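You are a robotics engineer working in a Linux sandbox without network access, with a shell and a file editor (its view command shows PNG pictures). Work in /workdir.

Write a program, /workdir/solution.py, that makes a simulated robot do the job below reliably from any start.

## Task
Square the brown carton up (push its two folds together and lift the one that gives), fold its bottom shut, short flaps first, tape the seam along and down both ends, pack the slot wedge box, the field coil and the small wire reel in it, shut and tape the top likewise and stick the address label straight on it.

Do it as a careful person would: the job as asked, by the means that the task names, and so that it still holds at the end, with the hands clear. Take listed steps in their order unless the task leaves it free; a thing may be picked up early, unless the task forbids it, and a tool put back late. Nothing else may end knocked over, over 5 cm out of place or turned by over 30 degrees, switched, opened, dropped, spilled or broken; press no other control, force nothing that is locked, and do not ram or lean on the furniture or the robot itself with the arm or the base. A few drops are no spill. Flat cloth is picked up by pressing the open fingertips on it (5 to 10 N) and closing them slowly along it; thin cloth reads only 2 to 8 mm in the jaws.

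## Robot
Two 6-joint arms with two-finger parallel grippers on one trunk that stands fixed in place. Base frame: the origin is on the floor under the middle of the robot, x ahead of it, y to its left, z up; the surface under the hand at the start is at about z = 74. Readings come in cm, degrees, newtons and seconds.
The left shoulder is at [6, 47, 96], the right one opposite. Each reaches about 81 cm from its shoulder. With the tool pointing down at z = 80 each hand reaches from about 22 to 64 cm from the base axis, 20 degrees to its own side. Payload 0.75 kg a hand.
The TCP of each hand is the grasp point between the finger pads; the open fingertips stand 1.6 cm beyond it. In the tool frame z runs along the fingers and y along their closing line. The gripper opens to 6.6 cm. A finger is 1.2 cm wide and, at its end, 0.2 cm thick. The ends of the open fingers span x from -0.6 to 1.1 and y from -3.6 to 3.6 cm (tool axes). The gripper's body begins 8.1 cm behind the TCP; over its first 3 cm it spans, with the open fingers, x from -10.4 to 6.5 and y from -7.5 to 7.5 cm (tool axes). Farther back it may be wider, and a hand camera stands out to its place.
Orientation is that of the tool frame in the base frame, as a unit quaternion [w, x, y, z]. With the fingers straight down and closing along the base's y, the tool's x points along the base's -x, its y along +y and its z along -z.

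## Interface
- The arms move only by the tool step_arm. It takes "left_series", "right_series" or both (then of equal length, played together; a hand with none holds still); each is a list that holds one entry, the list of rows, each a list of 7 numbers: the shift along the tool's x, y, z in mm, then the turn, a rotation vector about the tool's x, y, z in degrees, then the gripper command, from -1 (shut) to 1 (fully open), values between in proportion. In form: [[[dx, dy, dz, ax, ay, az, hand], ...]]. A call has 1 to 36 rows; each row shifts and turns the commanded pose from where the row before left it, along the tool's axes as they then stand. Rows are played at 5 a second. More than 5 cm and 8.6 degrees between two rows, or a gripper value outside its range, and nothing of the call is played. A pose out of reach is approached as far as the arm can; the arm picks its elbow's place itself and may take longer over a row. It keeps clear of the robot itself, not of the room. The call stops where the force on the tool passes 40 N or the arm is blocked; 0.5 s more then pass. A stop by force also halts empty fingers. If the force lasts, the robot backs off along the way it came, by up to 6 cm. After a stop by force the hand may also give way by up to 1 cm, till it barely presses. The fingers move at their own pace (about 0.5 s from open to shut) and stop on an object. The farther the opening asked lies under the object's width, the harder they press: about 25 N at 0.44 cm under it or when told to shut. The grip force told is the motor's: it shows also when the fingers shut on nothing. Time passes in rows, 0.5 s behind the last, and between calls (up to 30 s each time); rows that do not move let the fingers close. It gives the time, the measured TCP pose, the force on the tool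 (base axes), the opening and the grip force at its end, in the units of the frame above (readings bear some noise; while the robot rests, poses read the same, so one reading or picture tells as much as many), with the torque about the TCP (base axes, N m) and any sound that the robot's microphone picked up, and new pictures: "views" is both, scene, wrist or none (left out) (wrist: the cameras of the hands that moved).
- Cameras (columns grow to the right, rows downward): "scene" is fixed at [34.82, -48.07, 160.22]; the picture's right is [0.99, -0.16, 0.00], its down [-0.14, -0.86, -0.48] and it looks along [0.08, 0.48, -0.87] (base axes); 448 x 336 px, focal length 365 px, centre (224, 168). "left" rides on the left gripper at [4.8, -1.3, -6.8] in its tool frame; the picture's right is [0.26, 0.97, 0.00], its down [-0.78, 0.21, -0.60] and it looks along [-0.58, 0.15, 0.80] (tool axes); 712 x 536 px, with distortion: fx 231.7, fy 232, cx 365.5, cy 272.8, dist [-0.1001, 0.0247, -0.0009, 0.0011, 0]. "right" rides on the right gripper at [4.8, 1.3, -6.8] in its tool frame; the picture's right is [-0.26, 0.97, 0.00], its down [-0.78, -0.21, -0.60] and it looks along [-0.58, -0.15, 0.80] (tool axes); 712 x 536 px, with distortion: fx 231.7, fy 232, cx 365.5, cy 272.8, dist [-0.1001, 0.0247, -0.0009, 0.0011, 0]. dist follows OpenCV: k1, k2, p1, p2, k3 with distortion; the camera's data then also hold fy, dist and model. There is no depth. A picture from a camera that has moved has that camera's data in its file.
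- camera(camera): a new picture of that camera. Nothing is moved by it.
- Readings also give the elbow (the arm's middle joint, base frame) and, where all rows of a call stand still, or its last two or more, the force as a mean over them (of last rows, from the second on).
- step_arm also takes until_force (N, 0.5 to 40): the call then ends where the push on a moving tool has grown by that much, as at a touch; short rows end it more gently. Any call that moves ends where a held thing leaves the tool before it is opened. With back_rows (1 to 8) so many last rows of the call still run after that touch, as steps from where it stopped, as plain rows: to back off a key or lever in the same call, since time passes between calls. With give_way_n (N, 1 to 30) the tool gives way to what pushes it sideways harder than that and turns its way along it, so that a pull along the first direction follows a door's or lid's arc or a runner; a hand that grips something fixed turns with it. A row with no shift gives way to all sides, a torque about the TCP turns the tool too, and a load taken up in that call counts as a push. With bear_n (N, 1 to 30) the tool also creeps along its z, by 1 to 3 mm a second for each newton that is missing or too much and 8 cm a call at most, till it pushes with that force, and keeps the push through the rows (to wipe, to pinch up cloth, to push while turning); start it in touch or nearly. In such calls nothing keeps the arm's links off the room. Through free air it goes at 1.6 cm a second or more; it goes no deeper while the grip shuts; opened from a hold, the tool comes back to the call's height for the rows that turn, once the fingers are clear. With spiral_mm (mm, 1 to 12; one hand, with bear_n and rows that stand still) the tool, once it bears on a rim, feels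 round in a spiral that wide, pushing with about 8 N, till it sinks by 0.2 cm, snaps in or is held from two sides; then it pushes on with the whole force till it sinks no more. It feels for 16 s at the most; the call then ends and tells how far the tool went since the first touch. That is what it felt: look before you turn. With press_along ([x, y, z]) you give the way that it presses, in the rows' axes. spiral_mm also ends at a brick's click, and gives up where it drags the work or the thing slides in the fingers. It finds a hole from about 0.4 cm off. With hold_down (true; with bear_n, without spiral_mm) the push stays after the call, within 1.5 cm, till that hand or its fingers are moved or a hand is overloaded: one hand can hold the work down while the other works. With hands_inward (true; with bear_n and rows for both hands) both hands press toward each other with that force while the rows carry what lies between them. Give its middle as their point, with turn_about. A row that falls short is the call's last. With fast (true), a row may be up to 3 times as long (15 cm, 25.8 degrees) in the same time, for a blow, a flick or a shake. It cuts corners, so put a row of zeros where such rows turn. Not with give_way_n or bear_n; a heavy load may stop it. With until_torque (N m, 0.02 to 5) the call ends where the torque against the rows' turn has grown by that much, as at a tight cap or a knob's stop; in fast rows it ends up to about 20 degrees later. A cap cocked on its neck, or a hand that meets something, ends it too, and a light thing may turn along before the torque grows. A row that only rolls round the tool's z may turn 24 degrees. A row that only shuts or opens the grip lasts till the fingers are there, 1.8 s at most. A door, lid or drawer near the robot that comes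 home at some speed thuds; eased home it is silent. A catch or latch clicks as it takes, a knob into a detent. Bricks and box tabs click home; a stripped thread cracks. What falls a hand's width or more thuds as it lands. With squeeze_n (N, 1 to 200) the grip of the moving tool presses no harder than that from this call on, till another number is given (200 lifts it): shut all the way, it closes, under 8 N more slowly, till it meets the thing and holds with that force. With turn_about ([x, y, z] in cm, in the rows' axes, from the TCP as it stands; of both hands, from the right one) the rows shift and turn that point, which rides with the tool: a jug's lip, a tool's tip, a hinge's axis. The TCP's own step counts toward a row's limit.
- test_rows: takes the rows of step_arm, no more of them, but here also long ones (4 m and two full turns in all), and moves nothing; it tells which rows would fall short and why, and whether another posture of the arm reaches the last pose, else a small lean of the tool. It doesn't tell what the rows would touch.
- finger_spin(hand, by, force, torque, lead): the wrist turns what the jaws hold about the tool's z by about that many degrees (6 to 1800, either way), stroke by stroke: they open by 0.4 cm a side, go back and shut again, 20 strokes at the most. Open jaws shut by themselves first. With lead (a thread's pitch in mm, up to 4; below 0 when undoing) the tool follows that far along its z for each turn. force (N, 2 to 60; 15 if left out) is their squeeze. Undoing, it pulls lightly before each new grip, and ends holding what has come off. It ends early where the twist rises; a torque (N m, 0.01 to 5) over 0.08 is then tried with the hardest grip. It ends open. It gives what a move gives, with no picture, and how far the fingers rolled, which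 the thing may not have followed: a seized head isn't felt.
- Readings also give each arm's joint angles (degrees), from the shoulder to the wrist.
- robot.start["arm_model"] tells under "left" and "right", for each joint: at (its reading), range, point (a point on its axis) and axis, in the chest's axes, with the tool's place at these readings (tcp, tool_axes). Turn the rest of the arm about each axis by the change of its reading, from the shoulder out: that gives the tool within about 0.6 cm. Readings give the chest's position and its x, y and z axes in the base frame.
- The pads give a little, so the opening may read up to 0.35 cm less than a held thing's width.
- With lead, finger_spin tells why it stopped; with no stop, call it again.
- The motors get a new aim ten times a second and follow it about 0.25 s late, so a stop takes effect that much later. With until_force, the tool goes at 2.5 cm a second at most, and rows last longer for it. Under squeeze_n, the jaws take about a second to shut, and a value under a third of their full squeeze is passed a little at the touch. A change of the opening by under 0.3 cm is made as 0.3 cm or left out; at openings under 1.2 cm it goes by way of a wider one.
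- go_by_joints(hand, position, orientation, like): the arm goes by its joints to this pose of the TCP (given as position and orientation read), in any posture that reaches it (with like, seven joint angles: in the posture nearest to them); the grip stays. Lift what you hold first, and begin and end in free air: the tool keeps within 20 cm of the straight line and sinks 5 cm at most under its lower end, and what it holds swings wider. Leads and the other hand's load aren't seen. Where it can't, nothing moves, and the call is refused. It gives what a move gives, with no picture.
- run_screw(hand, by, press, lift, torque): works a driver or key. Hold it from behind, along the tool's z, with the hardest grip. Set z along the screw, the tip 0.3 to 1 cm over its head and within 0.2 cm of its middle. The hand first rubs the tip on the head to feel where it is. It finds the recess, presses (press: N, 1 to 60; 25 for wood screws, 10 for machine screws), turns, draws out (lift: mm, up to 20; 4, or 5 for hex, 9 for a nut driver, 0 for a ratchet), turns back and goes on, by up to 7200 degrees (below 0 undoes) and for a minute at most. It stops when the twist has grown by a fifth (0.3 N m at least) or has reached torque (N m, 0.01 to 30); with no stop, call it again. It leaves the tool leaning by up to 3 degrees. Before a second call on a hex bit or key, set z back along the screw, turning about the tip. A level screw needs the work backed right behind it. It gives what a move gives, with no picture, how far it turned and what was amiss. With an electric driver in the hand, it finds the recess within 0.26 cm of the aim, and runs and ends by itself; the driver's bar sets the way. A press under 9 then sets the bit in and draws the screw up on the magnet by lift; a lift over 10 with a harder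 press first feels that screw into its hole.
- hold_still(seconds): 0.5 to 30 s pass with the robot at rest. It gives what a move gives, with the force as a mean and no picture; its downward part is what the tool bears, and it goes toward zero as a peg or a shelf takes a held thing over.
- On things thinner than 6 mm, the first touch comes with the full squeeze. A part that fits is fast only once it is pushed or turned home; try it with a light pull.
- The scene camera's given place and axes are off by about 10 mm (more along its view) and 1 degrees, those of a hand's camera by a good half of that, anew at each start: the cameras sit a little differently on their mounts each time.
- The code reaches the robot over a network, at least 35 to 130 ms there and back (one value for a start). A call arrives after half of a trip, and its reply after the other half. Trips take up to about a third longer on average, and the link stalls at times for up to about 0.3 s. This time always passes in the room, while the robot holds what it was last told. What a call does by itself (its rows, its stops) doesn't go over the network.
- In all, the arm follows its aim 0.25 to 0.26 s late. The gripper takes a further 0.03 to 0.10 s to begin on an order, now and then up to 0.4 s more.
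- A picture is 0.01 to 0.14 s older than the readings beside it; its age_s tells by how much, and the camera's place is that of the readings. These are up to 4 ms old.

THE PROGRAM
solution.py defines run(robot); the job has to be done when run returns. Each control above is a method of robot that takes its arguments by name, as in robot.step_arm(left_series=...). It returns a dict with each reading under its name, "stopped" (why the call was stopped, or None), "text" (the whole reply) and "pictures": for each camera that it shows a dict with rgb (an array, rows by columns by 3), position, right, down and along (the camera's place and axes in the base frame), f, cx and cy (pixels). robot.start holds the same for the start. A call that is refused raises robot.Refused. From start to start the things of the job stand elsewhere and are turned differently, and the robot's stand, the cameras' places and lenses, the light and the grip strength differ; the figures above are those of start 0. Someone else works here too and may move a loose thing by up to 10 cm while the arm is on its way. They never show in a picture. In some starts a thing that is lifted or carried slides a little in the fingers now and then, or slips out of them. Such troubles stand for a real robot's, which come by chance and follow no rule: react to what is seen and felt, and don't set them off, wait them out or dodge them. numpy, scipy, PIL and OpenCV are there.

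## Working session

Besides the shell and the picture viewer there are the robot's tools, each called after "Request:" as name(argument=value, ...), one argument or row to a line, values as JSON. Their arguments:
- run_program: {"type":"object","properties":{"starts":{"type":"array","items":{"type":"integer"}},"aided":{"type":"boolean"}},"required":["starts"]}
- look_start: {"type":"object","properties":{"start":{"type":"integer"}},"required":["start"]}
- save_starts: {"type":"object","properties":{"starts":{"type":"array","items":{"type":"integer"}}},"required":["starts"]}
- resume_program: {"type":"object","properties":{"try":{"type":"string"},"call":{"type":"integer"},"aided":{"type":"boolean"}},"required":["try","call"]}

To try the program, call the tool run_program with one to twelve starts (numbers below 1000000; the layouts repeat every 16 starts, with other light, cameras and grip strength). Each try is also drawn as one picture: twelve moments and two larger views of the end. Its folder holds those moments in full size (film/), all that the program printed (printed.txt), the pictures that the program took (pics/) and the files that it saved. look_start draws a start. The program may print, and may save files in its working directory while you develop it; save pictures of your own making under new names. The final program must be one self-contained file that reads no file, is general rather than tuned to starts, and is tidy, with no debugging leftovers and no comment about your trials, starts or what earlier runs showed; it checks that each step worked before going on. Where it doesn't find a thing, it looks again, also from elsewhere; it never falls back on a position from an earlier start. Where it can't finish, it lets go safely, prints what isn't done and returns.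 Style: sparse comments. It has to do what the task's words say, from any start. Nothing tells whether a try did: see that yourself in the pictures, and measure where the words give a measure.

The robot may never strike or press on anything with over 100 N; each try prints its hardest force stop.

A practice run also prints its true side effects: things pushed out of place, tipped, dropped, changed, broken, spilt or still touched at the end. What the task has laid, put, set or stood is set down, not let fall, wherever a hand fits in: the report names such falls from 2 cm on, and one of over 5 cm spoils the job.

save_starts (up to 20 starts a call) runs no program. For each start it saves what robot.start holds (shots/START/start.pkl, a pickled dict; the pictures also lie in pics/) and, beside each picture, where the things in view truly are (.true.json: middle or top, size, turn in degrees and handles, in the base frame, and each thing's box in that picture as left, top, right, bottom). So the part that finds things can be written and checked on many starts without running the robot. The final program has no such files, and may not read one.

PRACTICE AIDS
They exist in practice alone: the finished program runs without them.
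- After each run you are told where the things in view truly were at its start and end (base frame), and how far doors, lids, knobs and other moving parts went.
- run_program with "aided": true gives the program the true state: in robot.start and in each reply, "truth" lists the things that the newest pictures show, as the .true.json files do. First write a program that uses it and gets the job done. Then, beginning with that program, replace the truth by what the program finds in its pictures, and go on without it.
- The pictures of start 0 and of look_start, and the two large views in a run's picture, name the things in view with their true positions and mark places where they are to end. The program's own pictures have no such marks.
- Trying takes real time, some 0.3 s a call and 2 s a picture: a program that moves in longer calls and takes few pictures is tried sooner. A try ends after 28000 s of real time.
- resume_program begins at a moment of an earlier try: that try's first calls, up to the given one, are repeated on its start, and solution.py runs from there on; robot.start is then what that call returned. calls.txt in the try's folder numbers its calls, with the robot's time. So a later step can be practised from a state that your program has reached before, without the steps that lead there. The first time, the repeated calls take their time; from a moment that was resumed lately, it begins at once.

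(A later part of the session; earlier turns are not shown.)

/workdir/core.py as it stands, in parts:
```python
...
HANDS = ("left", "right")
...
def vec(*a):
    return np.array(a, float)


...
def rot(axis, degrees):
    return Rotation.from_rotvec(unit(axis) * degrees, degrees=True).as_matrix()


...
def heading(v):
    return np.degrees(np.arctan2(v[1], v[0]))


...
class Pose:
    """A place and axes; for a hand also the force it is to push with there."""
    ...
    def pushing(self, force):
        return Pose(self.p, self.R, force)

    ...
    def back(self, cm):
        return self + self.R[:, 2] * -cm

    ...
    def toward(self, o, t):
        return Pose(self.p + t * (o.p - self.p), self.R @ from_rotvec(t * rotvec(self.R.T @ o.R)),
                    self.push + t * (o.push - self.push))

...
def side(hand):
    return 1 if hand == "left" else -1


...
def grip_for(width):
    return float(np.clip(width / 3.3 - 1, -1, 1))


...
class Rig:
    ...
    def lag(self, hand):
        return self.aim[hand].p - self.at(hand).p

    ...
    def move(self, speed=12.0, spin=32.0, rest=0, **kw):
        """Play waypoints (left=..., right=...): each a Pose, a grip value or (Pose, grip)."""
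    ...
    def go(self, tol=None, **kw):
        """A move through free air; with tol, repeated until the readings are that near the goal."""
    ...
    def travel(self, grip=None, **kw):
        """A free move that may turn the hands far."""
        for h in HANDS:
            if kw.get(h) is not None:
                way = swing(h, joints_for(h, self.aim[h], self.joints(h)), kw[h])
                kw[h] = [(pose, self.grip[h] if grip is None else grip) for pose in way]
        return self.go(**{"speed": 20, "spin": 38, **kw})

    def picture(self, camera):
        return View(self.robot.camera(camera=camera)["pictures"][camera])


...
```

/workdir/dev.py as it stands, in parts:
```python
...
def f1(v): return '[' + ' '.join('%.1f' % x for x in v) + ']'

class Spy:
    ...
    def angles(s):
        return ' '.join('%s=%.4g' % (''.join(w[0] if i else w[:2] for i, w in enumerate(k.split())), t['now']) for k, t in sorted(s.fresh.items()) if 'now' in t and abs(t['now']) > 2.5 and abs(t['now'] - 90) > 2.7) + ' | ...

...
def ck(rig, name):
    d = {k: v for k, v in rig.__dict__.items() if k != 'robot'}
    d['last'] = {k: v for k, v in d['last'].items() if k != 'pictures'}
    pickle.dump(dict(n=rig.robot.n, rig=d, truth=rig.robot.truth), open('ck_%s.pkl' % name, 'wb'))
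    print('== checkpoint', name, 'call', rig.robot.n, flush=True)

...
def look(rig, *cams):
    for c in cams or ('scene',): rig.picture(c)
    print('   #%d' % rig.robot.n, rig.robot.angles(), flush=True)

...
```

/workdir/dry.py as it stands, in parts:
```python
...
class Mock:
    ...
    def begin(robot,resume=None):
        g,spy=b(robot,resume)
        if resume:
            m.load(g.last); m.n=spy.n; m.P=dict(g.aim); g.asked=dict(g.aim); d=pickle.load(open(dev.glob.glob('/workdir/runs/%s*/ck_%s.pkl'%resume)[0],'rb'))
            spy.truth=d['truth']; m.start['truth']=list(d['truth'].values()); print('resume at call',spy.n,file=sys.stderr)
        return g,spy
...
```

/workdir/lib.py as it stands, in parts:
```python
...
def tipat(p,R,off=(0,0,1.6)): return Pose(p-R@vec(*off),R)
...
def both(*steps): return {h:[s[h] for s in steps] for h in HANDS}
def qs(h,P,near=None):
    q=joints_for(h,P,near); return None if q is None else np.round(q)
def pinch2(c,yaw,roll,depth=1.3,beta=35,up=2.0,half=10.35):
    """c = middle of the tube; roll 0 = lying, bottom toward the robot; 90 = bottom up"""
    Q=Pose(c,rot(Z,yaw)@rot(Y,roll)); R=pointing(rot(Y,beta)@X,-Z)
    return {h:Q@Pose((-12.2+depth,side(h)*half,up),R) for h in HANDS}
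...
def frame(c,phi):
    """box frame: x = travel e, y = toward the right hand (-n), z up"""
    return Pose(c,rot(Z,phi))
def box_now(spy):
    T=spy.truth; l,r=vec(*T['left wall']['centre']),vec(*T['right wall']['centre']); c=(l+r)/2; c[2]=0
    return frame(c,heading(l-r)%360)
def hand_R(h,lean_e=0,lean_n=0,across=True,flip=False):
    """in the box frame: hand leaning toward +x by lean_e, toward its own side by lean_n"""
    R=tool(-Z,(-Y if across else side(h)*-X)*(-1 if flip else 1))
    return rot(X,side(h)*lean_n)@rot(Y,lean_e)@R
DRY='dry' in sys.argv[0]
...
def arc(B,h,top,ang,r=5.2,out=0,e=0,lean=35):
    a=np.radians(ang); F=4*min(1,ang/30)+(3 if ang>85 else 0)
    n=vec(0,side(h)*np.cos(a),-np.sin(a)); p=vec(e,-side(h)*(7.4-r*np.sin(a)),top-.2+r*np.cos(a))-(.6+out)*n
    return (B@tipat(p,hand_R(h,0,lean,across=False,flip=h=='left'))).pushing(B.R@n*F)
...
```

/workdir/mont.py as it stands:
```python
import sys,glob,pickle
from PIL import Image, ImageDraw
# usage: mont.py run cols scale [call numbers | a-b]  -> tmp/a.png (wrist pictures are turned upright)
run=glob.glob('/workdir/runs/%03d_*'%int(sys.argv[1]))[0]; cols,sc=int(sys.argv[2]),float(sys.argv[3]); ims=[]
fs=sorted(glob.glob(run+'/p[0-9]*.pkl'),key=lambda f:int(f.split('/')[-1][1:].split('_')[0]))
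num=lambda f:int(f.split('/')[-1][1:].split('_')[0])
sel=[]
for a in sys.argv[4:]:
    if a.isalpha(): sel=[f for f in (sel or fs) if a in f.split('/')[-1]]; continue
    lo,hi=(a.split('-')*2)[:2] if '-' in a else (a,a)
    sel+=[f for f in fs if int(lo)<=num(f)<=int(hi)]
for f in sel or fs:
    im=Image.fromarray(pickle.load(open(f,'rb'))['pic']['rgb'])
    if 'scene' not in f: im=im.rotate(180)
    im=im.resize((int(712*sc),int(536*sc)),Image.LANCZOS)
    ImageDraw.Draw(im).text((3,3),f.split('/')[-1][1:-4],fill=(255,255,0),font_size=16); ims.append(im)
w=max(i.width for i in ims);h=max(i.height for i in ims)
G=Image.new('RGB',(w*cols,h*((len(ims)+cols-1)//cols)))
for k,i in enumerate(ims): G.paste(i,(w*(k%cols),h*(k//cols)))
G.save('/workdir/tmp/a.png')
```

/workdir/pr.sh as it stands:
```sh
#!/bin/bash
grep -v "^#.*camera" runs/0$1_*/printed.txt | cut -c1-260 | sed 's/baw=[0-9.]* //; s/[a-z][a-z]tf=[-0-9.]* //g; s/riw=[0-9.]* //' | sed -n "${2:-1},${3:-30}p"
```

Request:
resume_program(
  try="052_start8",
  call=215,
  aided=true,
)

```text
start 8: the program ran to its end; ended at 295 s after 36 calls; force stops 6, the hardest at 40 N; side effects: none; picture: runs/056_start8/film.png
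truly, at the start (base frame, cm): brown carton middle [46.4, 6.7, 74.2], turned -86.0 degrees; slot wedge box middle [42.7, 32.4, 76.1], turned -86.0 degrees; brown carton inside top [42.0, 6.4, 81.8], turned -86.0 degrees; field coil middle [51.3, 37.8, 76.2], turned -86.0 degrees; small wire reel middle [52.0, 28.0, 76.5], turned -86.0 degrees; address label middle [35.3, -33.2, 81.5], turned -82.0 degrees; packing board middle [47.5, 32.7, 74.3], turned -86.0 degrees; brown carton back bottom flap middle [38.6, -8.8, 75.1], turned to 0.0 degrees (shut 90.0, open 0.0); brown carton back wall middle [47.5, -8.2, 75.1], turned to 178.0 degrees (shut 90.0, open 0.0); brown carton front bottom flap middle [37.6, 6.1, 74.2], turned to 0.0 degrees (shut 90.0, open 0.0); brown carton left bottom flap middle [37.8, 9.2, 74.8], turned to 0.0 degrees (shut 90.0, open 0.0); brown carton left wall middle [46.2, 9.8, 74.8], turned to 2.0 degrees (shut 90.0, open 0.0); label feeder middle [38.6, -32.7, 77.7], turned -82.0 degrees; brown carton back top flap middle [56.4, -7.6, 75.1], turned to 0.0 degrees (shut 90.0, open 0.0); brown carton left top flap middle [54.7, 10.4, 74.8], turned to 0.0 degrees (shut 90.0, open 0.0); brown carton front top flap middle [55.3, 7.4, 74.2], turned to 0.0 degrees (shut 90.0, open 0.0)
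truly, at the end (base frame, cm): brown carton middle [36.9, 1.4, 86.6], turned -87.0 degrees; slot wedge box middle [44.6, 35.0, 76.1], turned -96.0 degrees; brown carton inside top [44.6, 1.9, 91.1], turned -87.0 degrees; field coil middle [54.0, 38.8, 76.2], turned -96.0 degrees; small wire reel middle [53.0, 29.1, 76.5], turned -97.0 degrees; address label middle [35.4, -33.2, 81.5], turned -82.0 degrees; brown carton right wall middle [45.2, -9.0, 86.6], turned to 88.5 degrees (shut 90.0, open 0.0); brown carton left wall middle [44.0, 12.3, 86.6], turned to 88.5 degrees (shut 90.0, open 0.0); brown carton left bottom flap middle [44.1, 8.5, 91.2], turned to 91.9 degrees (shut 90.0, open 0.0); brown carton right bottom flap middle [45.1, -5.2, 91.2], turned to 91.4 degrees (shut 90.0, open 0.0); brown carton front bottom flap middle [40.7, 1.6, 91.7], turned to 90.3 degrees (shut 90.0, open 0.0); brown carton right top flap middle [45.2, -8.9, 78.2], turned to 1.4 degrees (shut 90.0, open 0.0); brown carton back bottom flap middle [48.5, 1.7, 91.7], turned to 90.1 degrees (shut 90.0, open 0.0); brown carton back wall middle [52.3, 1.9, 86.6], turned to 91.5 degrees (shut 90.0, open 0.0); brown carton front top flap middle [36.9, 1.4, 77.8], turned to -0.4 degrees (shut 90.0, open 0.0); brown carton back top flap middle [52.2, 1.9, 77.8], turned to 0.7 degrees (shut 90.0, open 0.0)
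truly, parts that move: brown carton back bottom flap turns from 90 (shut) to 0 (open) degrees: 0 at the start, 0 to 90.3 on the way, 90.1 at the end; brown carton back wall turns from 90 (shut) to 0 (open) degrees: 178 at the start, 91.5 to 178 on the way, 91.5 at the end; brown carton front bottom flap turns from 90 (shut) to 0 (open) degrees: 0 at the start, 0 to 90.4 on the way, 90.3 at the end; brown carton left bottom flap turns from 90 (shut) to 0 (open) degrees: 0 at the start, 0 to 92.6 on the way, 91.9 at the end; brown carton left wall turns from 90 (shut) to 0 (open) degrees: 2 at the start, 2 to 88.5 on the way, 88.5 at the end; brown carton back top flap turns from 90 (shut) to 0 (open) degrees: 0 at the start, -2.8 to 2.7 on the way, 0.7 at the end; brown carton left top flap turns from 90 (shut) to 0 (open) degrees: 0 at the start, 0 to 0 on the way, 0 at the end; brown carton front top flap turns from 90 (shut) to 0 (open) degrees: 0 at the start, -1 to 1.3 on the way, -0.4 at the end
re from after the stop); the commanded pose is now the me
    [('right', [45.1, -10.3, 86.6]), ('left ', [43.4, 11.0, 86.6]), ('back ', [51.9, 0.8, 86.6])]
#229 mv t=268.0 | L[43.7 15.1 89.5] F[-1 8 -8] w3.5 | R[45.8 -12.2 89.5] F[1 -10 -8] w3.5
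    [('right', [45.0, -9.2, 86.6]), ('left ', [43.2, 12.1, 86.6]), ('back ', [51.7, 1.9, 86.6])]
#231 mv t=269.8 | L[43.8 15.2 85.8] F[2 0 -2] w3.5 | R[46.5 -12.2 88.1] F[-2 0 0] w3.5 stopped in row 4 (right hand): the force on the tool passed its limit at 40 N (the readings are from after the stop); the commanded pose is now the me
#232 mv t=271.3 | L[43.1 19.2 91.7] F[10 -4 -6] w3.5 | R[45.1 -15.7 91.6] F[11 4 -6] w3.5
    [('right', [44.5, -9.2, 86.6]), ('left ', [43.2, 12.1, 86.6]), ('back ', [51.5, 1.7, 86.6])]
V 50 -90 0 [43.9  1.5 85. ] 3.4925931608560603
#234 mv t=276.8 | L[42.9 18.1 92.4] F[2 1 -6] w0.0 | R[44.8 -15.2 92.3] F[5 1 -5] w0.0
#235 mv t=278.0 | L[43.0 15.7 86.1] F[-1 1 3] w0.0 | R[44.8 -12.9 86.8] F[1 -1 5] w0.0
#236 mv t=279.7 | L[43.1 13.8 86.4] F[-10 13 2] w0.0 | R[44.6 -10.8 86.2] F[-10 -15 6] w0.0
    [('left ', [43.7, 12.1, 86.6]), ('right', [45.1, -9.2, 86.6]), ('back ', [52.1, 1.8, 86.6])]
#238 mv t=281.1 | L[43.0 13.6 90.2] F[1 5 -8] w0.0 | R[44.5 -10.8 89.3] F[1 -5 -9] w0.0
    [('left ', [43.9, 12.0, 90.3]), ('right', [45.2, -9.3, 89.6]), ('back ', [52.2, 1.7, 89.6])]
#240 mv t=282.6 | L[43.2 13.8 86.4] F[1 9 5] w0.0 | R[44.6 -10.8 86.2] F[1 -8 7] w0.0
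#241 mv t=284.1 | L[43.0 18.3 92.4] F[0 -0 -6] w0.0 | R[45.0 -15.4 91.8] F[1 1 -7] w0.0
    [('right', [44.9, -9.1, 86.6]), ('left ', [43.7, 12.2, 86.6]), ('back ', [51.9, 1.8, 86.6])]
V 58 -90 0 [44.3  1.5 88. ] 3.2245226065198977
#243 mv t=287.4 | L[43.4 18.1 95.5] F[0 -0 -5] w0.0 | R[45.1 -15.0 95.2] F[0 1 -7] w0.0
#244 mv t=288.6 | L[43.4 15.7 89.2] F[1 -1 4] w0.0 | R[45.0 -12.4 89.6] F[2 0 4] w0.0
#245 mv t=290.3 | L[43.7 13.6 89.5] F[-10 14 3] w0.0 | R[44.9 -10.4 89.7] F[-10 -15 2] w0.0
    [('right', [45.4, -9.0, 86.6]), ('left ', [44.4, 12.4, 86.6]), ('back ', [52.5, 1.9, 86.6])]
#247 mv t=291.8 | L[43.5 13.5 93.1] F[1 4 -7] w0.0 | R[44.9 -10.4 93.0] F[2 -4 -8] w0.0
    [('right', [45.4, -9.0, 89.9]), ('left ', [44.3, 12.4, 90.2]), ('back ', [52.5, 1.9, 90.0])]
#249 mv t=293.2 | L[43.4 13.6 89.5] F[1 6 6] w0.0 | R[44.9 -10.4 89.7] F[4 -6 7] w0.0
#250 mv t=294.7 | L[43.5 18.2 95.4] F[0 -1 -7] w0.0 | R[45.3 -15.3 95.1] F[1 1 -8] w0.0
    [('right', [45.2, -9.0, 86.6]), ('left ', [44.0, 12.3, 86.6]), ('back ', [52.3, 1.9, 86.6])]
```

```bash
cd /workdir; ./pr.sh 56 1 16 | cut -c1-200
```

```text
V 22 0 0 [44.3  2.2 85. ] 0.5379727301122585
#216 mv t=251.9 | L[44.2 19.6 91.6] F[10 -2 -7] w0.0 | R[44.5 -15.0 91.5] F[12 4 -6] w0.0
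#217 mv t=253.2 | L[44.4 18.0 87.3] F[9 -4 -8] w0.0 | R[44.7 -13.5 88.0] F[4 2 2] w0.0 stopped in row 3 (right hand): the force on the tool passed its limit at 40 N (the readings are from after the st
#218 mv t=255.0 | L[43.4 15.0 86.8] F[7 -4 -5] w0.0 | R[45.9 -12.9 88.1] F[4 2 1] w0.0 stopped in row 7 (right hand): the force on the tool passed its limit at 40 N (the readings are from after the st
    [('right', [44.7, -9.9, 86.6]), ('left ', [43.7, 11.4, 86.6]), ('back ', [51.8, 0.9, 86.6])]
#220 mv t=256.5 | L[44.3 15.4 89.9] F[-0 9 -7] w0.0 | R[44.8 -11.7 89.3] F[2 -10 -8] w0.0
    [('right', [44.5, -8.8, 86.6]), ('left ', [43.8, 12.5, 86.7]), ('back ', [51.8, 1.9, 86.7])]
#222 mv t=258.2 | L[44.2 15.5 86.1] F[4 -2 -6] w0.0 | R[45.8 -11.8 88.2] F[5 1 -2] w0.0 stopped in row 4 (right hand): the force on the tool passed its limit at 40 N (the readings are from after the s
#223 mv t=259.7 | L[43.9 19.5 92.2] F[10 -3 -5] w0.0 | R[44.2 -15.4 91.4] F[11 4 -6] w0.0
    [('right', [44.9, -8.8, 86.6]), ('left ', [43.7, 12.5, 86.6]), ('back ', [52.0, 2.1, 86.6])]
V 22 0 3.5 [44.3  1.8 85. ] 3.2245226065198977
#225 mv t=262.8 | L[43.4 19.2 91.7] F[10 -2 -5] w3.5 | R[45.2 -15.4 91.9] F[-11 -3 3] w3.5
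#226 mv t=264.3 | L[43.4 16.8 85.6] F[6 -3 -6] w3.5 | R[46.5 -13.9 88.1] F[0 1 1] w3.5 stopped in row 3 (right hand): the force on the tool passed its limit at 40 N (the readings are from after the st
#227 mv t=266.4 | L[42.9 14.4 86.2] F[-1 0 1] w3.5 | R[47.2 -13.7 87.8] F[-0 1 -1] w3.5 stopped in row 8 (right hand): the force on the tool passed its limit at 40 N (the readings are from after the s
    [('right', [45.1, -10.3, 86.6]), ('left ', [43.4, 11.0, 86.6]), ('back ', [51.9, 0.8, 86.6])]
#229 mv t=268.0 | L[43.7 15.1 89.5] F[-1 8 -8] w3.5 | R[45.8 -12.2 89.5] F[1 -10 -8] w3.5
```

```bash
cd /workdir
cat > exp.py <<'EOF'
from lib import *
import lib
def clamp(*a):
    return {h:Pose(p.p,p.R@rot(Z,side(h)*90),p.push) for h,p in (('left',lib.clamp(*a,incl=57)['left']),('right',lib.clamp(*a,incl=52)['right']))}
def run(robot):
    g,spy=begin(robot,('051','a')); top=91.9
    B=box_now(spy); c=vec(*B.p[:2],85); yaw=heading(B.R[:,0])-90
    def say():
        g.picture('scene'); print('   ',[(k[:5],t['centre']) for k,t in spy.fresh.items() if 'wall' in k],spy.angles())
    L=-48; out=.4; F=6
    g.go(left=g.aim['left']+B.R@vec(14,0,2))
    g.travel(grip=-1.,**{h:p+7*Z for h,p in clamp(c,yaw,L,5).items()}); g.go(tol=.3,**clamp(c,yaw,L,2.5))
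    g.move(speed=3,**clamp(c,yaw,L,out,F),rest=1); say()
    T=vec(41,1,81.4)
    g.move(speed=8,spin=20,**clamp(c+3*Z,yaw,L,out,F)); say()
    for t in (.25,.5,.75,1):
        g.move(speed=8,spin=20,**clamp(vec(*(c+t*(T-c))[:2],89.5-3*t*t),yaw*(1-t**1.5),L+90*t,out,F)); say()
    g.move(speed=5,**clamp(T,0,L+90,out,F)); say()
    g.move(speed=5,**clamp(T,0,L+90,out+2)); g.go(**{h:p+12*Z for h,p in clamp(T,0,L+90,5).items()}); say()
    ck(g,'c')
EOF
python3 - <<EOF
from exp import *
for s in (1,-1):
  for a in ((vec(37,-3.5,85),55,-48),(vec(41,1,81.4),0,42)):
    print(s,[qs(h,Pose(p.p,p.R@rot(Z,s*90))) for h,p in lib.clamp(*a,0,incl=55).items()])
EOF
python3 dry.py 8
```

```text
1 [array([ 85.,  41.,  86., -59.,  75., 152.]), array([25., 39., 90., 71., 58., 89.])]
1 [array([26., 50., 73., 50., 83., 21.]), array([  28.,   52.,   69.,   50.,   83., -156.])]
-1 [array([ 85.,  41.,  86., -59.,  75., -28.]), array([ 25.,  39.,  90.,  71.,  58., -91.])]
-1 [array([  26.,   50.,   73.,   50.,   83., -159.]), array([28., 52., 69., 50., 83., 24.])]
dry ok: calls 211 rows 83resume at call 191
```

Request:
resume_program(
  try="051_start8",
  call=191,
  aided=true,
)

```text
start 8: the program ran to its end; ended at 244 s after 20 calls; force stops 0; side effects: none; picture: runs/057_start8/film.png
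truly, at the start (base frame, cm): brown carton middle [46.4, 6.7, 74.2], turned -86.0 degrees; slot wedge box middle [42.7, 32.4, 76.1], turned -86.0 degrees; brown carton inside top [42.0, 6.4, 81.8], turned -86.0 degrees; field coil middle [51.3, 37.8, 76.2], turned -86.0 degrees; small wire reel middle [52.0, 28.0, 76.5], turned -86.0 degrees; address label middle [35.3, -33.2, 81.5], turned -82.0 degrees; packing board middle [47.5, 32.7, 74.3], turned -86.0 degrees; brown carton back bottom flap middle [38.6, -8.8, 75.1], turned to 0.0 degrees (shut 90.0, open 0.0); brown carton back wall middle [47.5, -8.2, 75.1], turned to 178.0 degrees (shut 90.0, open 0.0); brown carton front bottom flap middle [37.6, 6.1, 74.2], turned to 0.0 degrees (shut 90.0, open 0.0); brown carton left bottom flap middle [37.8, 9.2, 74.8], turned to 0.0 degrees (shut 90.0, open 0.0); brown carton left wall middle [46.2, 9.8, 74.8], turned to 2.0 degrees (shut 90.0, open 0.0); label feeder middle [38.6, -32.7, 77.7], turned -82.0 degrees; brown carton back top flap middle [56.4, -7.6, 75.1], turned to 0.0 degrees (shut 90.0, open 0.0); brown carton left top flap middle [54.7, 10.4, 74.8], turned to 0.0 degrees (shut 90.0, open 0.0); brown carton front top flap middle [55.3, 7.4, 74.2], turned to 0.0 degrees (shut 90.0, open 0.0)
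truly, at the end (base frame, cm): brown carton middle [45.4, 1.7, 79.2], turned -88.0 degrees; slot wedge box middle [44.6, 35.0, 76.1], turned -96.0 degrees; brown carton inside top [37.7, 1.4, 74.8], turned -88.0 degrees; field coil middle [54.0, 38.8, 76.2], turned -96.0 degrees; small wire reel middle [53.0, 29.1, 76.5], turned -97.0 degrees; address label middle [35.3, -33.2, 81.5], turned -82.0 degrees; brown carton right top flap middle [38.2, -9.4, 87.7], turned to 1.4 degrees (shut 90.0, open 0.0); brown carton left top flap middle [37.2, 11.8, 87.7], turned to 0.4 degrees (shut 90.0, open 0.0); brown carton right wall middle [38.2, -9.5, 79.2], turned to 88.5 degrees (shut 90.0, open 0.0); brown carton left wall middle [37.2, 11.9, 79.2], turned to 88.5 degrees (shut 90.0, open 0.0); brown carton front top flap middle [45.3, 1.7, 88.1], turned to 1.4 degrees (shut 90.0, open 0.0); brown carton back top flap middle [30.1, 0.7, 88.1], turned to 0.7 degrees (shut 90.0, open 0.0); brown carton right bottom flap middle [37.9, -5.7, 74.6], turned to 90.5 degrees (shut 90.0, open 0.0); brown carton left bottom flap middle [37.5, 8.1, 74.6], turned to 91.0 degrees (shut 90.0, open 0.0); label feeder middle [38.6, -32.7, 77.7], turned -82.0 degrees; brown carton back wall middle [30.1, 0.7, 79.2], turned to 91.5 degrees (shut 90.0, open 0.0)
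truly, parts that move: brown carton back bottom flap turns from 90 (shut) to 0 (open) degrees: 0 at the start, 0 to 90.3 on the way, 90.2 at the end; brown carton back wall turns from 90 (shut) to 0 (open) degrees: 178 at the start, 91.5 to 178 on the way, 91.5 at the end; brown carton front bottom flap turns from 90 (shut) to 0 (open) degrees: 0 at the start, 0 to 90.4 on the way, 90.4 at the end; brown carton left bottom flap turns from 90 (shut) to 0 (open) degrees: 0 at the start, 0 to 92.6 on the way, 91 at the end; brown carton left wall turns from 90 (shut) to 0 (open) degrees: 2 at the start, 2 to 88.5 on the way, 88.5 at the end; brown carton back top flap turns from 90 (shut) to 0 (open) degrees: 0 at the start, 0 to 1.3 on the way, 0.7 at the end; brown carton left top flap turns from 90 (shut) to 0 (open) degrees: 0 at the start, 0 to 0.4 on the way, 0.4 at the end; brown carton front top flap turns from 90 (shut) to 0 (open) degrees: 0 at the start, 0 to 2.9 on the way, 1.4 at the end
#192 mv t=221.9 | L[32.4 12.2 100.8] F[10 -8 0] w6.6
#193 mv t=227.3 | L[22.6 5.7 92.8] F[0 -0 3] w0.0 | R[50.1 -13.5 93.3] F[-13 -4 1] w0.0
#194 mv t=228.7 | L[25.0 4.2 85.9] F[-2 10 3] w0.0 | R[48.2 -12.3 85.9] F[2 1 3] w0.0
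#195 mv t=230.2 | L[25.9 2.5 86.0] F[-10 18 4] w0.0 | R[47.6 -12.3 85.6] F[22 0 0] w0.0
    [('left ', [28.0, 2.0, 86.6]), ('right', [45.7, -10.0, 86.6]), ('back ', [41.3, 2.2, 86.6])]  | carton [32.4 -10.3 86.6] yaw -34 tilt 90
#197 mv t=231.2 | L[25.9 2.5 88.7] F[-7 3 -6] w0.0 | R[47.4 -12.4 88.2] F[8 -5 -10] w0.0
    [('left ', [28.1, 2.0, 89.4]), ('right', [45.7, -10.1, 89.2]), ('back ', [41.4, 2.2, 89.2])]  | carton [32.4 -10.3 89.4] yaw -34 tilt 91
#199 mv t=233.2 | L[28.7 5.4 90.4] F[-3 -8 -4] w0.0 | R[47.5 -11.9 90.2] F[-8 -12 -2] w0.0
    [('left ', [30.3, 4.3, 89.5]), ('right', [47.5, -7.8, 85.9]), ('back ', [37.7, -1.6, 80.1])]  | carton [40.2 -1.9 95.3] yaw -35 tilt 169
#201 mv t=235.2 | L[32.3 8.7 90.1] F[3 -6 -3] w0.0 | R[46.5 -11.6 90.0] F[-10 -14 -1] w0.0
    [('left ', [32.8, 7.4, 87.9]), ('right', [46.3, -8.8, 84.5]), ('back ', [36.1, -2.4, 79.6])]  | carton [43.0 1.0 92.9] yaw -50 tilt 149
#203 mv t=237.2 | L[36.5 11.3 89.3] F[-10 11 1] w0.0 | R[44.6 -11.4 89.0] F[-15 -14 -0] w0.0
    [('left ', [35.4, 10.0, 86.4]), ('right', [43.6, -9.5, 83.1]), ('back ', [33.8, -1.5, 79.9])]  | carton [45.1 2.0 89.6] yaw -67 tilt 129
#205 mv t=239.4 | L[41.7 12.7 87.7] F[-13 10 2] w0.0 | R[41.7 -11.0 87.3] F[13 3 0] w0.0
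    [('left ', [40.0, 11.8, 84.7]), ('right', [40.7, -9.5, 83.1]), ('back ', [34.9, 1.2, 78.5])]  | carton [45.8 1.1 89.3] yaw -88 tilt 135
#207 mv t=241.2 | L[41.7 12.8 82.6] F[-8 8 4] w0.0 | R[41.7 -10.8 82.7] F[-5 -8 5] w0.0
    [('right', [39.2, -9.5, 80.0]), ('left ', [38.9, 11.8, 80.2]), ('back ', [31.4, 0.9, 79.3])] frtf=2.9 | carton [46.7 1.4 80.9] yaw -89 tilt 96
#209 mv t=242.3 | L[42.0 15.3 82.1] F[14 -7 -7] w0.0 | R[42.0 -13.5 81.9] F[15 8 -7] w0.0
#210 mv t=244.0 | L[41.8 17.6 94.3] F[1 -2 -6] w0.0 | R[42.0 -16.0 94.0] F[-0 2 -7] w0.0
    [('right', [38.2, -9.5, 79.2]), ('left ', [37.2, 11.9, 79.2]), ('back ', [30.1, 0.7, 79.2])]  | carton [45.4 1.7 79.2] yaw -88 tilt 90
== checkpoint c call 211
```

```bash
cd /workdir; cat > exp.py <<'EOF'
from lib import *
import lib
def clamp(*a):
    return {h:Pose(p.p,p.R@rot(Z,side(h)*90),p.push) for h,p in (('left',lib.clamp(*a,incl=56)['left']),('right',lib.clamp(*a,incl=50)['right']))}
def run(robot):
    g,spy=begin(robot,('051','a')); top=91.9
    B=box_now(spy); c=B@vec(0,3.2,86.5); yaw=heading(B.R[:,0])-90
    def say():
        g.picture('scene'); print('   ',[(k[:5],t['centre']) for k,t in spy.fresh.items() if 'wall' in k],spy.angles())
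    L=-45
    g.go(left=g.aim['left']+B.R@vec(14,0,2))
    g.travel(grip=-1.,**{h:p+7*Z for h,p in clamp(c,yaw,L,5).items()}); g.go(tol=.3,**clamp(c,yaw,L,3))
    g.move(speed=3,**clamp(c,yaw,L,.9,8),rest=1); say()
    T=vec(44,1,0)
    def at(t,up=1.2):
        a=np.radians(90*t); p=c+t*(T-c); p[2]=74+up+10.6*np.sin(a)+12.5*np.cos(a)
        return clamp(p,yaw*(1-t**1.5),L+90*t,.9-.7*t,8+3*t)
    g.move(speed=8,spin=20,**at(0)); say()
    for t in (.25,.5,.75,1):
        g.move(speed=8,spin=20,**both(at(t-.125),at(t))); say()
    g.move(speed=5,**at(1,-.3)); say()
    T[2]=84.6
    g.move(speed=5,**clamp(T,0,L+90,2.5)); g.go(**{h:p+9*Z for h,p in clamp(T,0,L+90,5).items()}); say()
    ck(g,'c')
EOF
python3 dry.py 8
```

```text
dry ok: calls 211 rows 80resume at call 191
```

Request:
resume_program(
  try="051_start8",
  call=191,
  aided=true,
)

```text
start 8: the program ran to its end; ended at 245 s after 21 calls; force stops 0; side effects: none; picture: runs/058_start8/film.png
truly, at the start (base frame, cm): brown carton middle [46.4, 6.7, 74.2], turned -86.0 degrees; slot wedge box middle [42.7, 32.4, 76.1], turned -86.0 degrees; brown carton inside top [42.0, 6.4, 81.8], turned -86.0 degrees; field coil middle [51.3, 37.8, 76.2], turned -86.0 degrees; small wire reel middle [52.0, 28.0, 76.5], turned -86.0 degrees; address label middle [35.3, -33.2, 81.5], turned -82.0 degrees; packing board middle [47.5, 32.7, 74.3], turned -86.0 degrees; brown carton back bottom flap middle [38.6, -8.8, 75.1], turned to 0.0 degrees (shut 90.0, open 0.0); brown carton back wall middle [47.5, -8.2, 75.1], turned to 178.0 degrees (shut 90.0, open 0.0); brown carton front bottom flap middle [37.6, 6.1, 74.2], turned to 0.0 degrees (shut 90.0, open 0.0); brown carton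 left bottom flap middle [37.8, 9.2, 74.8], turned to 0.0 degrees (shut 90.0, open 0.0); brown carton left wall middle [46.2, 9.8, 74.8], turned to 2.0 degrees (shut 90.0, open 0.0); label feeder middle [38.6, -32.7, 77.7], turned -82.0 degrees; brown carton back top flap middle [56.4, -7.6, 75.1], turned to 0.0 degrees (shut 90.0, open 0.0); brown carton left top flap middle [54.7, 10.4, 74.8], turned to 0.0 degrees (shut 90.0, open 0.0); brown carton front top flap middle [55.3, 7.4, 74.2], turned to 0.0 degrees (shut 90.0, open 0.0)
truly, at the end (base frame, cm): brown carton middle [43.2, 1.3, 89.5], turned -85.0 degrees; slot wedge box middle [44.6, 35.0, 76.1], turned -96.0 degrees; brown carton inside top [47.6, 1.6, 81.9], turned -85.0 degrees; field coil middle [54.0, 38.8, 76.2], turned -96.0 degrees; small wire reel middle [53.0, 29.1, 76.5], turned -97.0 degrees; address label middle [35.3, -33.2, 81.5], turned -82.0 degrees; brown carton right wall middle [44.1, -9.6, 81.9], turned to 88.5 degrees (shut 90.0, open 0.0); brown carton left wall middle [42.4, 11.7, 81.8], turned to 88.5 degrees (shut 90.0, open 0.0); brown carton left bottom flap middle [47.2, 8.3, 81.9], turned to 91.4 degrees (shut 90.0, open 0.0); brown carton right top flap middle [35.6, -10.2, 81.9], turned to 1.1 degrees (shut 90.0, open 0.0); brown carton right bottom flap middle [48.4, -5.4, 81.8], turned to 90.7 degrees (shut 90.0, open 0.0); brown carton left top flap middle [33.9, 11.0, 81.8], turned to 0.4 degrees (shut 90.0, open 0.0); brown carton front bottom flap middle [48.2, 1.7, 85.7], turned to 90.4 degrees (shut 90.0, open 0.0); brown carton front top flap middle [34.3, 0.6, 89.5], turned to 1.0 degrees (shut 90.0, open 0.0); brown carton back bottom flap middle [48.3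, 1.3, 78.0], turned to 90.2 degrees (shut 90.0, open 0.0); label feeder middle [38.6, -32.7, 77.7], turned -82.0 degrees
truly, parts that move: brown carton back bottom flap turns from 90 (shut) to 0 (open) degrees: 0 at the start, 0 to 90.3 on the way, 90.2 at the end; brown carton back wall turns from 90 (shut) to 0 (open) degrees: 178 at the start, 91.5 to 178 on the way, 91.5 at the end; brown carton front bottom flap turns from 90 (shut) to 0 (open) degrees: 0 at the start, 0 to 90.4 on the way, 90.4 at the end; brown carton left bottom flap turns from 90 (shut) to 0 (open) degrees: 0 at the start, 0 to 92.6 on the way, 91.4 at the end; brown carton left wall turns from 90 (shut) to 0 (open) degrees: 2 at the start, 2 to 88.5 on the way, 88.5 at the end; brown carton back top flap turns from 90 (shut) to 0 (open) degrees: 0 at the start, 0 to 1.3 on the way, 0.9 at the end; brown carton left top flap turns from 90 (shut) to 0 (open) degrees: 0 at the start, 0 to 0.4 on the way, 0.4 at the end; brown carton front top flap turns from 90 (shut) to 0 (open) degrees: 0 at the start, 0 to 1 on the way, 1 at the end
#192 mv t=221.9 | L[32.4 12.2 100.8] F[10 -8 0] w6.6
#193 mv t=227.3 | L[20.8 3.2 94.4] F[0 -0 3] w0.0 | R[48.4 -16.2 94.5] F[2 1 -7] w0.0
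#194 mv t=228.7 | L[22.8 1.9 87.5] F[-2 11 3] w0.0 | R[46.9 -15.1 87.7] F[2 1 3] w0.0
#195 mv t=229.4 | R[46.8 -15.1 87.4] F[2 -0 4] w0.0
#196 mv t=231.0 | L[24.1 0.4 87.7] F[-9 17 5] w0.0 | R[45.4 -14.6 87.0] F[23 -0 -1] w0.0
    [('right', [45.5, -9.8, 86.6]), ('left ', [27.9, 2.3, 86.7]), ('back ', [41.2, 2.5, 86.7])]  | carton [32.2 -10.0 86.7] yaw -34 tilt 90
#198 mv t=231.8 | L[24.1 0.3 88.5] F[-7 4 -6] w0.0 | R[45.5 -14.6 88.0] F[7 -4 -9] w0.0
    [('right', [45.6, -9.7, 87.2]), ('left ', [27.8, 2.2, 87.2]), ('back ', [41.1, 2.5, 86.6])]  | carton [32.3 -10.0 87.8] yaw -34 tilt 94
#200 mv t=233.8 | L[28.0 3.6 92.3] F[-3 -7 -1] w0.0 | R[46.9 -13.5 91.8] F[-8 -13 -1] w0.0
    [('right', [48.1, -8.8, 88.9]), ('left ', [31.1, 4.1, 88.8]), ('back ', [43.7, 2.7, 84.8])]  | carton [35.4 -7.4 92.9] yaw -37 tilt 122
#202 mv t=236.3 | L[32.7 7.5 92.9] F[1 -1 -2] w0.0 | R[46.9 -12.9 92.7] F[-12 -17 -2] w0.0
    [('left ', [32.2, 5.4, 87.8]), ('right', [46.7, -10.1, 85.9]), ('back ', [39.3, -1.8, 79.2])]  | carton [39.6 -2.9 94.5] yaw -47 tilt 174
#204 mv t=238.8 | L[38.5 10.9 91.1] F[-13 16 1] w0.0 | R[46.3 -12.2 90.9] F[-7 -15 -0] w0.0
    [('left ', [36.3, 9.0, 85.3]), ('right', [46.0, -10.0, 84.1]), ('back ', [40.5, -0.5, 77.1])]  | carton [41.7 -0.5 92.4] yaw -63 tilt 175
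#206 mv t=241.1 | L[45.2 12.8 87.5] F[-13 18 7] w0.0 | R[45.2 -11.4 87.3] F[4 -12 9] w0.0
    [('right', [44.9, -9.7, 81.8]), ('left ', [42.7, 11.5, 81.8]), ('back ', [43.8, 0.7, 74.2])]  | carton [43.8 1.1 89.5] yaw -84 tilt 180
#208 mv t=242.1 | L[45.1 12.8 85.9] F[0 10 7] w0.0 | R[45.3 -11.4 85.8] F[3 -11 7] w0.0
    [('right', [44.8, -9.7, 81.8]), ('left ', [42.7, 11.6, 81.8]), ('back ', [43.8, 0.7, 74.2])]  | carton [43.7 1.1 89.5] yaw -85 tilt 180
#210 mv t=243.3 | L[45.0 15.2 85.2] F[16 -7 -7] w0.0 | R[45.1 -13.6 85.0] F[18 7 -7] w0.0
#211 mv t=244.6 | L[45.0 17.5 94.2] F[2 -0 -6] w0.0 | R[45.1 -16.1 94.3] F[1 2 -6] w0.0
    [('right', [44.1, -9.6, 81.9]), ('left ', [42.4, 11.7, 81.8])]  | carton [43.2 1.3 89.5] yaw -85 tilt 180
== checkpoint c call 212
```

```bash
cd /workdir; cp exp.py e058.py
cat > exp.py <<'EOF'
from lib import *
def run(robot):
    g,spy=begin(robot,('058','c')); top=84.4
    B=box_now(spy); c=vec(*B.p[:2],81.8); yaw=heading(B.R[:,0])-90
    def say():
        g.picture('scene'); print('   ',[(k[:5],t['centre']) for k,t in spy.fresh.items() if 'wall' in k][:2],spy.angles())
    def P(c,yaw,roll,d=1.3): return pinch2(c,yaw,roll,d,half=10.6)
    g.go(**{h:g.aim[h]+8*Z for h in HANDS})
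    g.travel(grip=.4,**{h:p+10*Z for h,p in P(c,yaw,0,-3).items()}); g.go(tol=.3,**P(c,yaw,0,-3)); g.go(speed=6,**P(c,yaw,0)); g.move(left=-1.,right=-1.,rest=3); say()
    T=vec(38,0,79.3)
    def at(t,up=1.5):
        a=np.radians(90*t); p=c+t*(T-c); p[2]=74+up+7.8*np.cos(a)+5.3*np.sin(a); return P(p,yaw*(1-t),90*t)
    g.move(speed=8,spin=25,**both(at(0),*[at(t) for t in (.2,.4,.6,.8,1)],at(1,0))); say()
    g.move(left=.4,right=.4,rest=2); g.go(**{h:g.aim[h].back(5)+3*Z for h in HANDS}); say()
    ck(g,'a')
    B=frame((*T[:2],0),90) if DRY else box_now(spy); print(B.p,heading(B.R[:,0]))
    def pin(B,z,n=7.65): return {h:B@Pose((side(h)*4,-side(h)*n,top+z),hand_R(h,side(h)*15,0)) for h in HANDS}
    g.travel(grip=.2,**pin(B,11.5)); g.go(tol=.3,**pin(B,5.9),speed=7)
    g.move(left=-1.,right=-1.,rest=3)
    T=frame((35.5,-4,0),147)
    g.move(speed=8,spin=20,**both(pin(B,6.9),*[pin(B.toward(T,t),6.9) for t in (.33,.66,1)],pin(T,5.9)))
    say(); ck(g,'b')
    def out(a,w=3.,r=4.5):
        t=np.radians(a); return {h:(p,grip_for(w)) for h,p in pin(T,r*np.cos(t)+1.55,7.5+r*np.sin(t)+w/2).items()}
    g.move(**{h:grip_for(3.) for h in HANDS},rest=1)
    g.move(speed=6,**both(*[out(a,3+3.6*a/75) for a in (0,15,30,45,60,75)])); say()
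    g.move(speed=6,**both(*[out(a,6.6) for a in (55,35,20)])); g.go(**{h:g.aim[h]+8*Z for h in HANDS}); say()
    ck(g,'c')
EOF
python3 dry.py 8
```

```text
resume at call 212
Traceback (most recent call last):
  File "/workdir/dry.py", line 56, in <module>
    with contextlib.redirect_stdout(io.StringIO() if len(sys.argv)<3 else sys.stdout): exp.run(m)
                                                                                       ~~~~~~~^^^
  File "/workdir/exp.py", line 14, in run
    g.move(left=.4,right=.4,rest=2); g.go(**{h:g.aim[h].back(5)+3*Z for h in HANDS}); say()
                                     ~~~~^^^^^^^^^^^^^^^^^^^^^^^^^^^^^^^^^^^^^^^^^^^
  File "/workdir/core.py", line 285, in go
    done = self.move(**kw)
  File "/workdir/core.py", line 236, in move
    rows = {h: self.compensate(h, steps[h] + [now[h]] * rest) for h in ways}
               ~~~~~~~~~~~~~~~^^^^^^^^^^^^^^^^^^^^^^^^^^^^^^^
  File "/workdir/core.py", line 251, in compensate
    raise Failed(f"the {hand} hand cannot reach {np.round(pose.p)}")
core.Failed: the left hand cannot reach [41. 11. 94.]
```

```bash
cd /workdir; sed -i 's/T=vec(38,0,79.3)/T=vec(36.5,0,79.3)/; s/g.aim\[h\].back(5)+3\*Z/g.aim[h].turned(Y,-20)+6*Z/' exp.py; python3 dry.py 8
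```

```text
dry ok: calls 234 rows 142resume at call 212
```

Request:
resume_program(
  try="058_start8",
  call=212,
  aided=true,
)

```text
start 8: the program ran to its end; ended at 286 s after 24 calls; force stops 0; side effects: none; picture: runs/059_start8/film.png
truly, at the start (base frame, cm): brown carton middle [46.4, 6.7, 74.2], turned -86.0 degrees; slot wedge box middle [42.7, 32.4, 76.1], turned -86.0 degrees; brown carton inside top [42.0, 6.4, 81.8], turned -86.0 degrees; field coil middle [51.3, 37.8, 76.2], turned -86.0 degrees; small wire reel middle [52.0, 28.0, 76.5], turned -86.0 degrees; address label middle [35.3, -33.2, 81.5], turned -82.0 degrees; packing board middle [47.5, 32.7, 74.3], turned -86.0 degrees; brown carton back bottom flap middle [38.6, -8.8, 75.1], turned to 0.0 degrees (shut 90.0, open 0.0); brown carton back wall middle [47.5, -8.2, 75.1], turned to 178.0 degrees (shut 90.0, open 0.0); brown carton front bottom flap middle [37.6, 6.1, 74.2], turned to 0.0 degrees (shut 90.0, open 0.0); brown carton left bottom flap middle [37.8, 9.2, 74.8], turned to 0.0 degrees (shut 90.0, open 0.0); brown carton left wall middle [46.2, 9.8, 74.8], turned to 2.0 degrees (shut 90.0, open 0.0); label feeder middle [38.6, -32.7, 77.7], turned -82.0 degrees; brown carton back top flap middle [56.4, -7.6, 75.1], turned to 0.0 degrees (shut 90.0, open 0.0); brown carton left top flap middle [54.7, 10.4, 74.8], turned to 0.0 degrees (shut 90.0, open 0.0); brown carton front top flap middle [55.3, 7.4, 74.2], turned to 0.0 degrees (shut 90.0, open 0.0)
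truly, at the end (base frame, cm): brown carton middle [42.8, 0.5, 79.2], turned -48.0 degrees; slot wedge box middle [44.6, 35.0, 76.1], turned -96.0 degrees; brown carton inside top [37.1, -4.7, 74.8], turned -48.0 degrees; field coil middle [54.0, 38.8, 76.2], turned -96.0 degrees; small wire reel middle [53.0, 29.1, 76.5], turned -97.0 degrees; address label middle [35.3, -33.2, 81.5], turned -82.0 degrees; brown carton back top flap middle [30.8, -10.9, 87.9], turned to -17.8 degrees (shut 90.0, open 0.0); brown carton front top flap middle [42.8, 0.6, 88.1], turned to -1.4 degrees (shut 90.0, open 0.0); brown carton left top flap middle [29.9, 3.1, 87.7], turned to -1.4 degrees (shut 90.0, open 0.0); brown carton right top flap middle [44.7, -12.9, 87.7], turned to -5.5 degrees (shut 90.0, open 0.0); brown carton back wall middle [31.7, -10.1, 79.2], turned to 91.5 degrees (shut 90.0, open 0.0); brown carton left wall middle [30.0, 3.1, 79.2], turned to 88.5 degrees (shut 90.0, open 0.0); brown carton right wall middle [44.4, -12.7, 79.2], turned to 88.5 degrees (shut 90.0, open 0.0); brown carton back bottom flap middle [34.5, -7.5, 74.2], turned to 90.1 degrees (shut 90.0, open 0.0); brown carton right bottom flap middle [41.8, -9.9, 74.6], turned to 90.0 degrees (shut 90.0, open 0.0); brown carton left bottom flap middle [32.7, 0.3, 74.6], turned to 90.0 degrees (shut 90.0, open 0.0)
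truly, parts that move: brown carton back bottom flap turns from 90 (shut) to 0 (open) degrees: 0 at the start, 0 to 90.3 on the way, 90.1 at the end; brown carton back wall turns from 90 (shut) to 0 (open) degrees: 178 at the start, 91.5 to 178 on the way, 91.5 at the end; brown carton front bottom flap turns from 90 (shut) to 0 (open) degrees: 0 at the start, 0 to 90.4 on the way, 90.3 at the end; brown carton left bottom flap turns from 90 (shut) to 0 (open) degrees: 0 at the start, 0 to 92.6 on the way, 90 at the end; brown carton left wall turns from 90 (shut) to 0 (open) degrees: 2 at the start, 2 to 88.5 on the way, 88.5 at the end; brown carton back top flap turns from 90 (shut) to 0 (open) degrees: 0 at the start, -41.2 to 2.4 on the way, -17.8 at the end; brown carton left top flap turns from 90 (shut) to 0 (open) degrees: 0 at the start, -1.5 to 3.5 on the way, -1.4 at the end; brown carton front top flap turns from 90 (shut) to 0 (open) degrees: 0 at the start, -12.4 to 1.3 on the way, -1.4 at the end
13 mv t=246.1 | L[45.0 17.5 102.3] F[2 -1 -6] w0.0 | R[45.2 -16.1 102.2] F[2 1 -6] w0.0
#214 mv t=251.5 | L[27.1 10.4 94.0] F[1 -11 -4] w4.6 | R[28.8 -10.6 93.9] F[2 12 -3] w4.6
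#215 mv t=253.1 | L[27.3 10.5 84.3] F[-0 -2 4] w4.6 | R[28.9 -10.9 84.0] F[-2 2 5] w4.6 left hand out of reach, approached as far as the arm can: row 5 (row 5: the arm would meet the robot's body; short by 0.4 cm and 0.0 degrees)
#216 mv t=254.4 | L[31.8 10.6 83.7] F[-3 7 5] w4.6 | R[33.3 -10.3 83.9] F[-3 -8 4] w4.6
#217 mv t=255.8 | L[31.9 10.6 83.7] F[-2 6 4] w0.2 | R[33.4 -10.2 83.8] F[-2 -5 4] w0.0
    [('left ', [42.6, 9.0, 82.0]), ('right', [43.1, -12.4, 81.9])]  | carton [42.8 -1.6 89.6] yaw -89 tilt 179
#219 mv t=260.8 | L[38.4 10.7 90.4] F[8 -6 9] w0.2 | R[38.1 -10.3 90.7] F[-7 -4 8] w0.0
    [('left ', [35.6, 11.3, 79.2]), ('right', [34.2, -10.0, 79.2])] letf=3.5 ritf=-13.8 | carton [42.6 0.4 79.2] yaw -94 tilt 90
#221 mv t=262.4 | L[38.3 10.8 89.9] F[-11 8 0] w4.7 | R[38.1 -10.3 90.3] F[0 1 5] w4.6
#222 mv t=263.8 | L[38.5 10.6 96.0] F[15 -15 2] w4.7 | R[38.4 -10.3 95.8] F[17 16 2] w4.7
    [('left ', [38.4, 8.6, 79.2]), ('right', [34.1, -12.4, 79.2])] ritf=-5.6 | carton [43.9 -3.3 79.2] yaw -102 tilt 90
== checkpoint a call 223
[36.2 -1.9  0. ] 78.42796606281169
#224 mv t=269.6 | L[44.6 0.4 96.1] F[4 -4 3] w4.0 | R[28.0 -4.3 95.9] F[8 14 1] w4.0
#225 mv t=271.1 | L[44.3 0.7 89.4] F[19 -18 -1] w4.0 | R[27.9 -4.3 90.5] F[1 2 5] w4.0
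#226 mv t=271.9 | L[44.5 0.5 90.6] F[3 -2 -5] w4.0
#227 mv t=272.6 | L[44.7 0.4 90.5] F[0 -0 2] w4.0
#228 mv t=274.0 | L[44.5 0.2 90.5] F[6 -6 4] w0.2 | R[27.9 -4.3 90.4] F[2 2 5] w0.2
#229 mv t=278.7 | L[36.8 4.7 90.7] F[4 -3 4] w0.2 | R[34.8 -12.3 91.2] F[4 4 12] w0.2
    [('back ', [32.6, -10.2, 79.5]), ('left ', [27.9, 2.2, 79.6])] ritf=-5.6 | carton [40.9 2.7 80.3] yaw -34 tilt 93
== checkpoint b call 230
#231 mv t=279.9 | L[36.3 4.4 90.6] F[0 -0 2] w3.0 | R[34.8 -12.6 90.3] F[2 2 3] w3.0
#232 mv t=282.9 | L[38.0 7.7 88.8] F[-5 -13 13] w6.6 | R[30.9 -17.7 88.8] F[7 10 14] w6.6
    [('back ', [31.4, -11.4, 79.2]), ('left ', [27.5, 1.3, 79.2])] batf=-41.2 frtf=-12.4 ritf=-5.5 | carton [40.5 1.0 79.2] yaw -38 tilt 90
#234 mv t=284.6 | L[38.8 8.3 90.6] F[-5 6 -2] w6.6 | R[32.1 -16.3 90.3] F[-8 -7 -0] w6.6
#235 mv t=286.0 | L[38.7 8.2 98.4] F[0 -1 -6] w6.6 | R[32.1 -16.4 98.1] F[0 0 -6] w6.6
    [('back ', [31.7, -10.1, 79.2]), ('left ', [30.0, 3.1, 79.2])] batf=-17.8 ritf=-5.5 | carton [42.8 0.5 79.2] yaw -48 tilt 90
== checkpoint c call 236
```

```bash
cd /workdir; cp exp.py e059.py
cat > exp.py <<'EOF'
from lib import *
def run(robot):
    g,spy=begin(robot,('059','b')); top=84.4
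    g.move(left=.2,right=.2,rest=2); g.go(**{h:g.aim[h]+7*Z for h in HANDS}); look(g)
    B=box_now(spy); B=frame(B.p,heading(B.R[:,0])); print(B.p,heading(B.R[:,0]))
    def S(e,z,w=6.6,lean=0,F=0):
        return {h:((B@tipat(vec(side(h)*(e+w/2),0,top+z),hand_R(h,0,lean,across=False,flip=h=='left'))).pushing(B.R@vec(-side(h)*F,0,-F)),grip_for(w)) for h in HANDS}
    def SA(a,r=4.9):
        t=np.radians(a); return S(10.15-r*np.sin(t)+.9*np.cos(t),-.4+r*np.cos(t)+.3*np.sin(t),lean=8*max(0,1-a/60),F=1.5*min(1,a/20))
    g.travel(grip=1.,**{h:p[0] for h,p in S(13,10,lean=14).items()})
    g.go(tol=.3,**S(13,4.5,lean=8))
    for a in (20,45,70,95):
        g.move(speed=7,**both(SA(a-12),SA(a))); look(g)
    g.move(speed=6,**S(5.3,-3.6)); look(g)
    for w,e in ((4,7.2),(2.3,8.6),(1.0,9.7)): g.move(speed=4,**S(e,-3.6,w),rest=1)
    look(g)
    g.move(**S(5.3,-3.4),rest=1); g.go(**S(5.5,8.5)); look(g)
    ck(g,'b')
    B=box_now(spy); print(B.p,heading(B.R[:,0]))
    def A(a,**k): return {h:arc(B,h,top,a,lean=32,**k) for h in HANDS}
    g.travel(**{h:p+5*Z for h,p in A(0,out=2.5).items()})
    g.go(tol=.3,**A(0,out=2.))
    for a in (20,45,70,97):
        g.move(speed=7,**both(A(a-12),A(a))); look(g); print('     ',f1(B.R.T@g.lag('left')),f1(B.R.T@g.lag('right')))
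    g.go(speed=8,**both(A(70,out=.5),{h:p.pushing(0*Z) for h,p in A(45,out=2.5).items()})); look(g)
    g.go(**{h:g.aim[h]+vec(0,side(h)*5,4) for h in HANDS}); look(g)
    ck(g,'c')
EOF
sed -i "s/abs(t\['now'\]) > 2.5 and abs(t\['now'\] - 90) > 2.7)/abs(t['now']) > 2.5 and (abs(t['now'] - 90) > 2.7 or 'top' in k))/" dev.py; python3 dry.py 8
```

```text
dry ok: calls 266 rows 90resume at call 230
```

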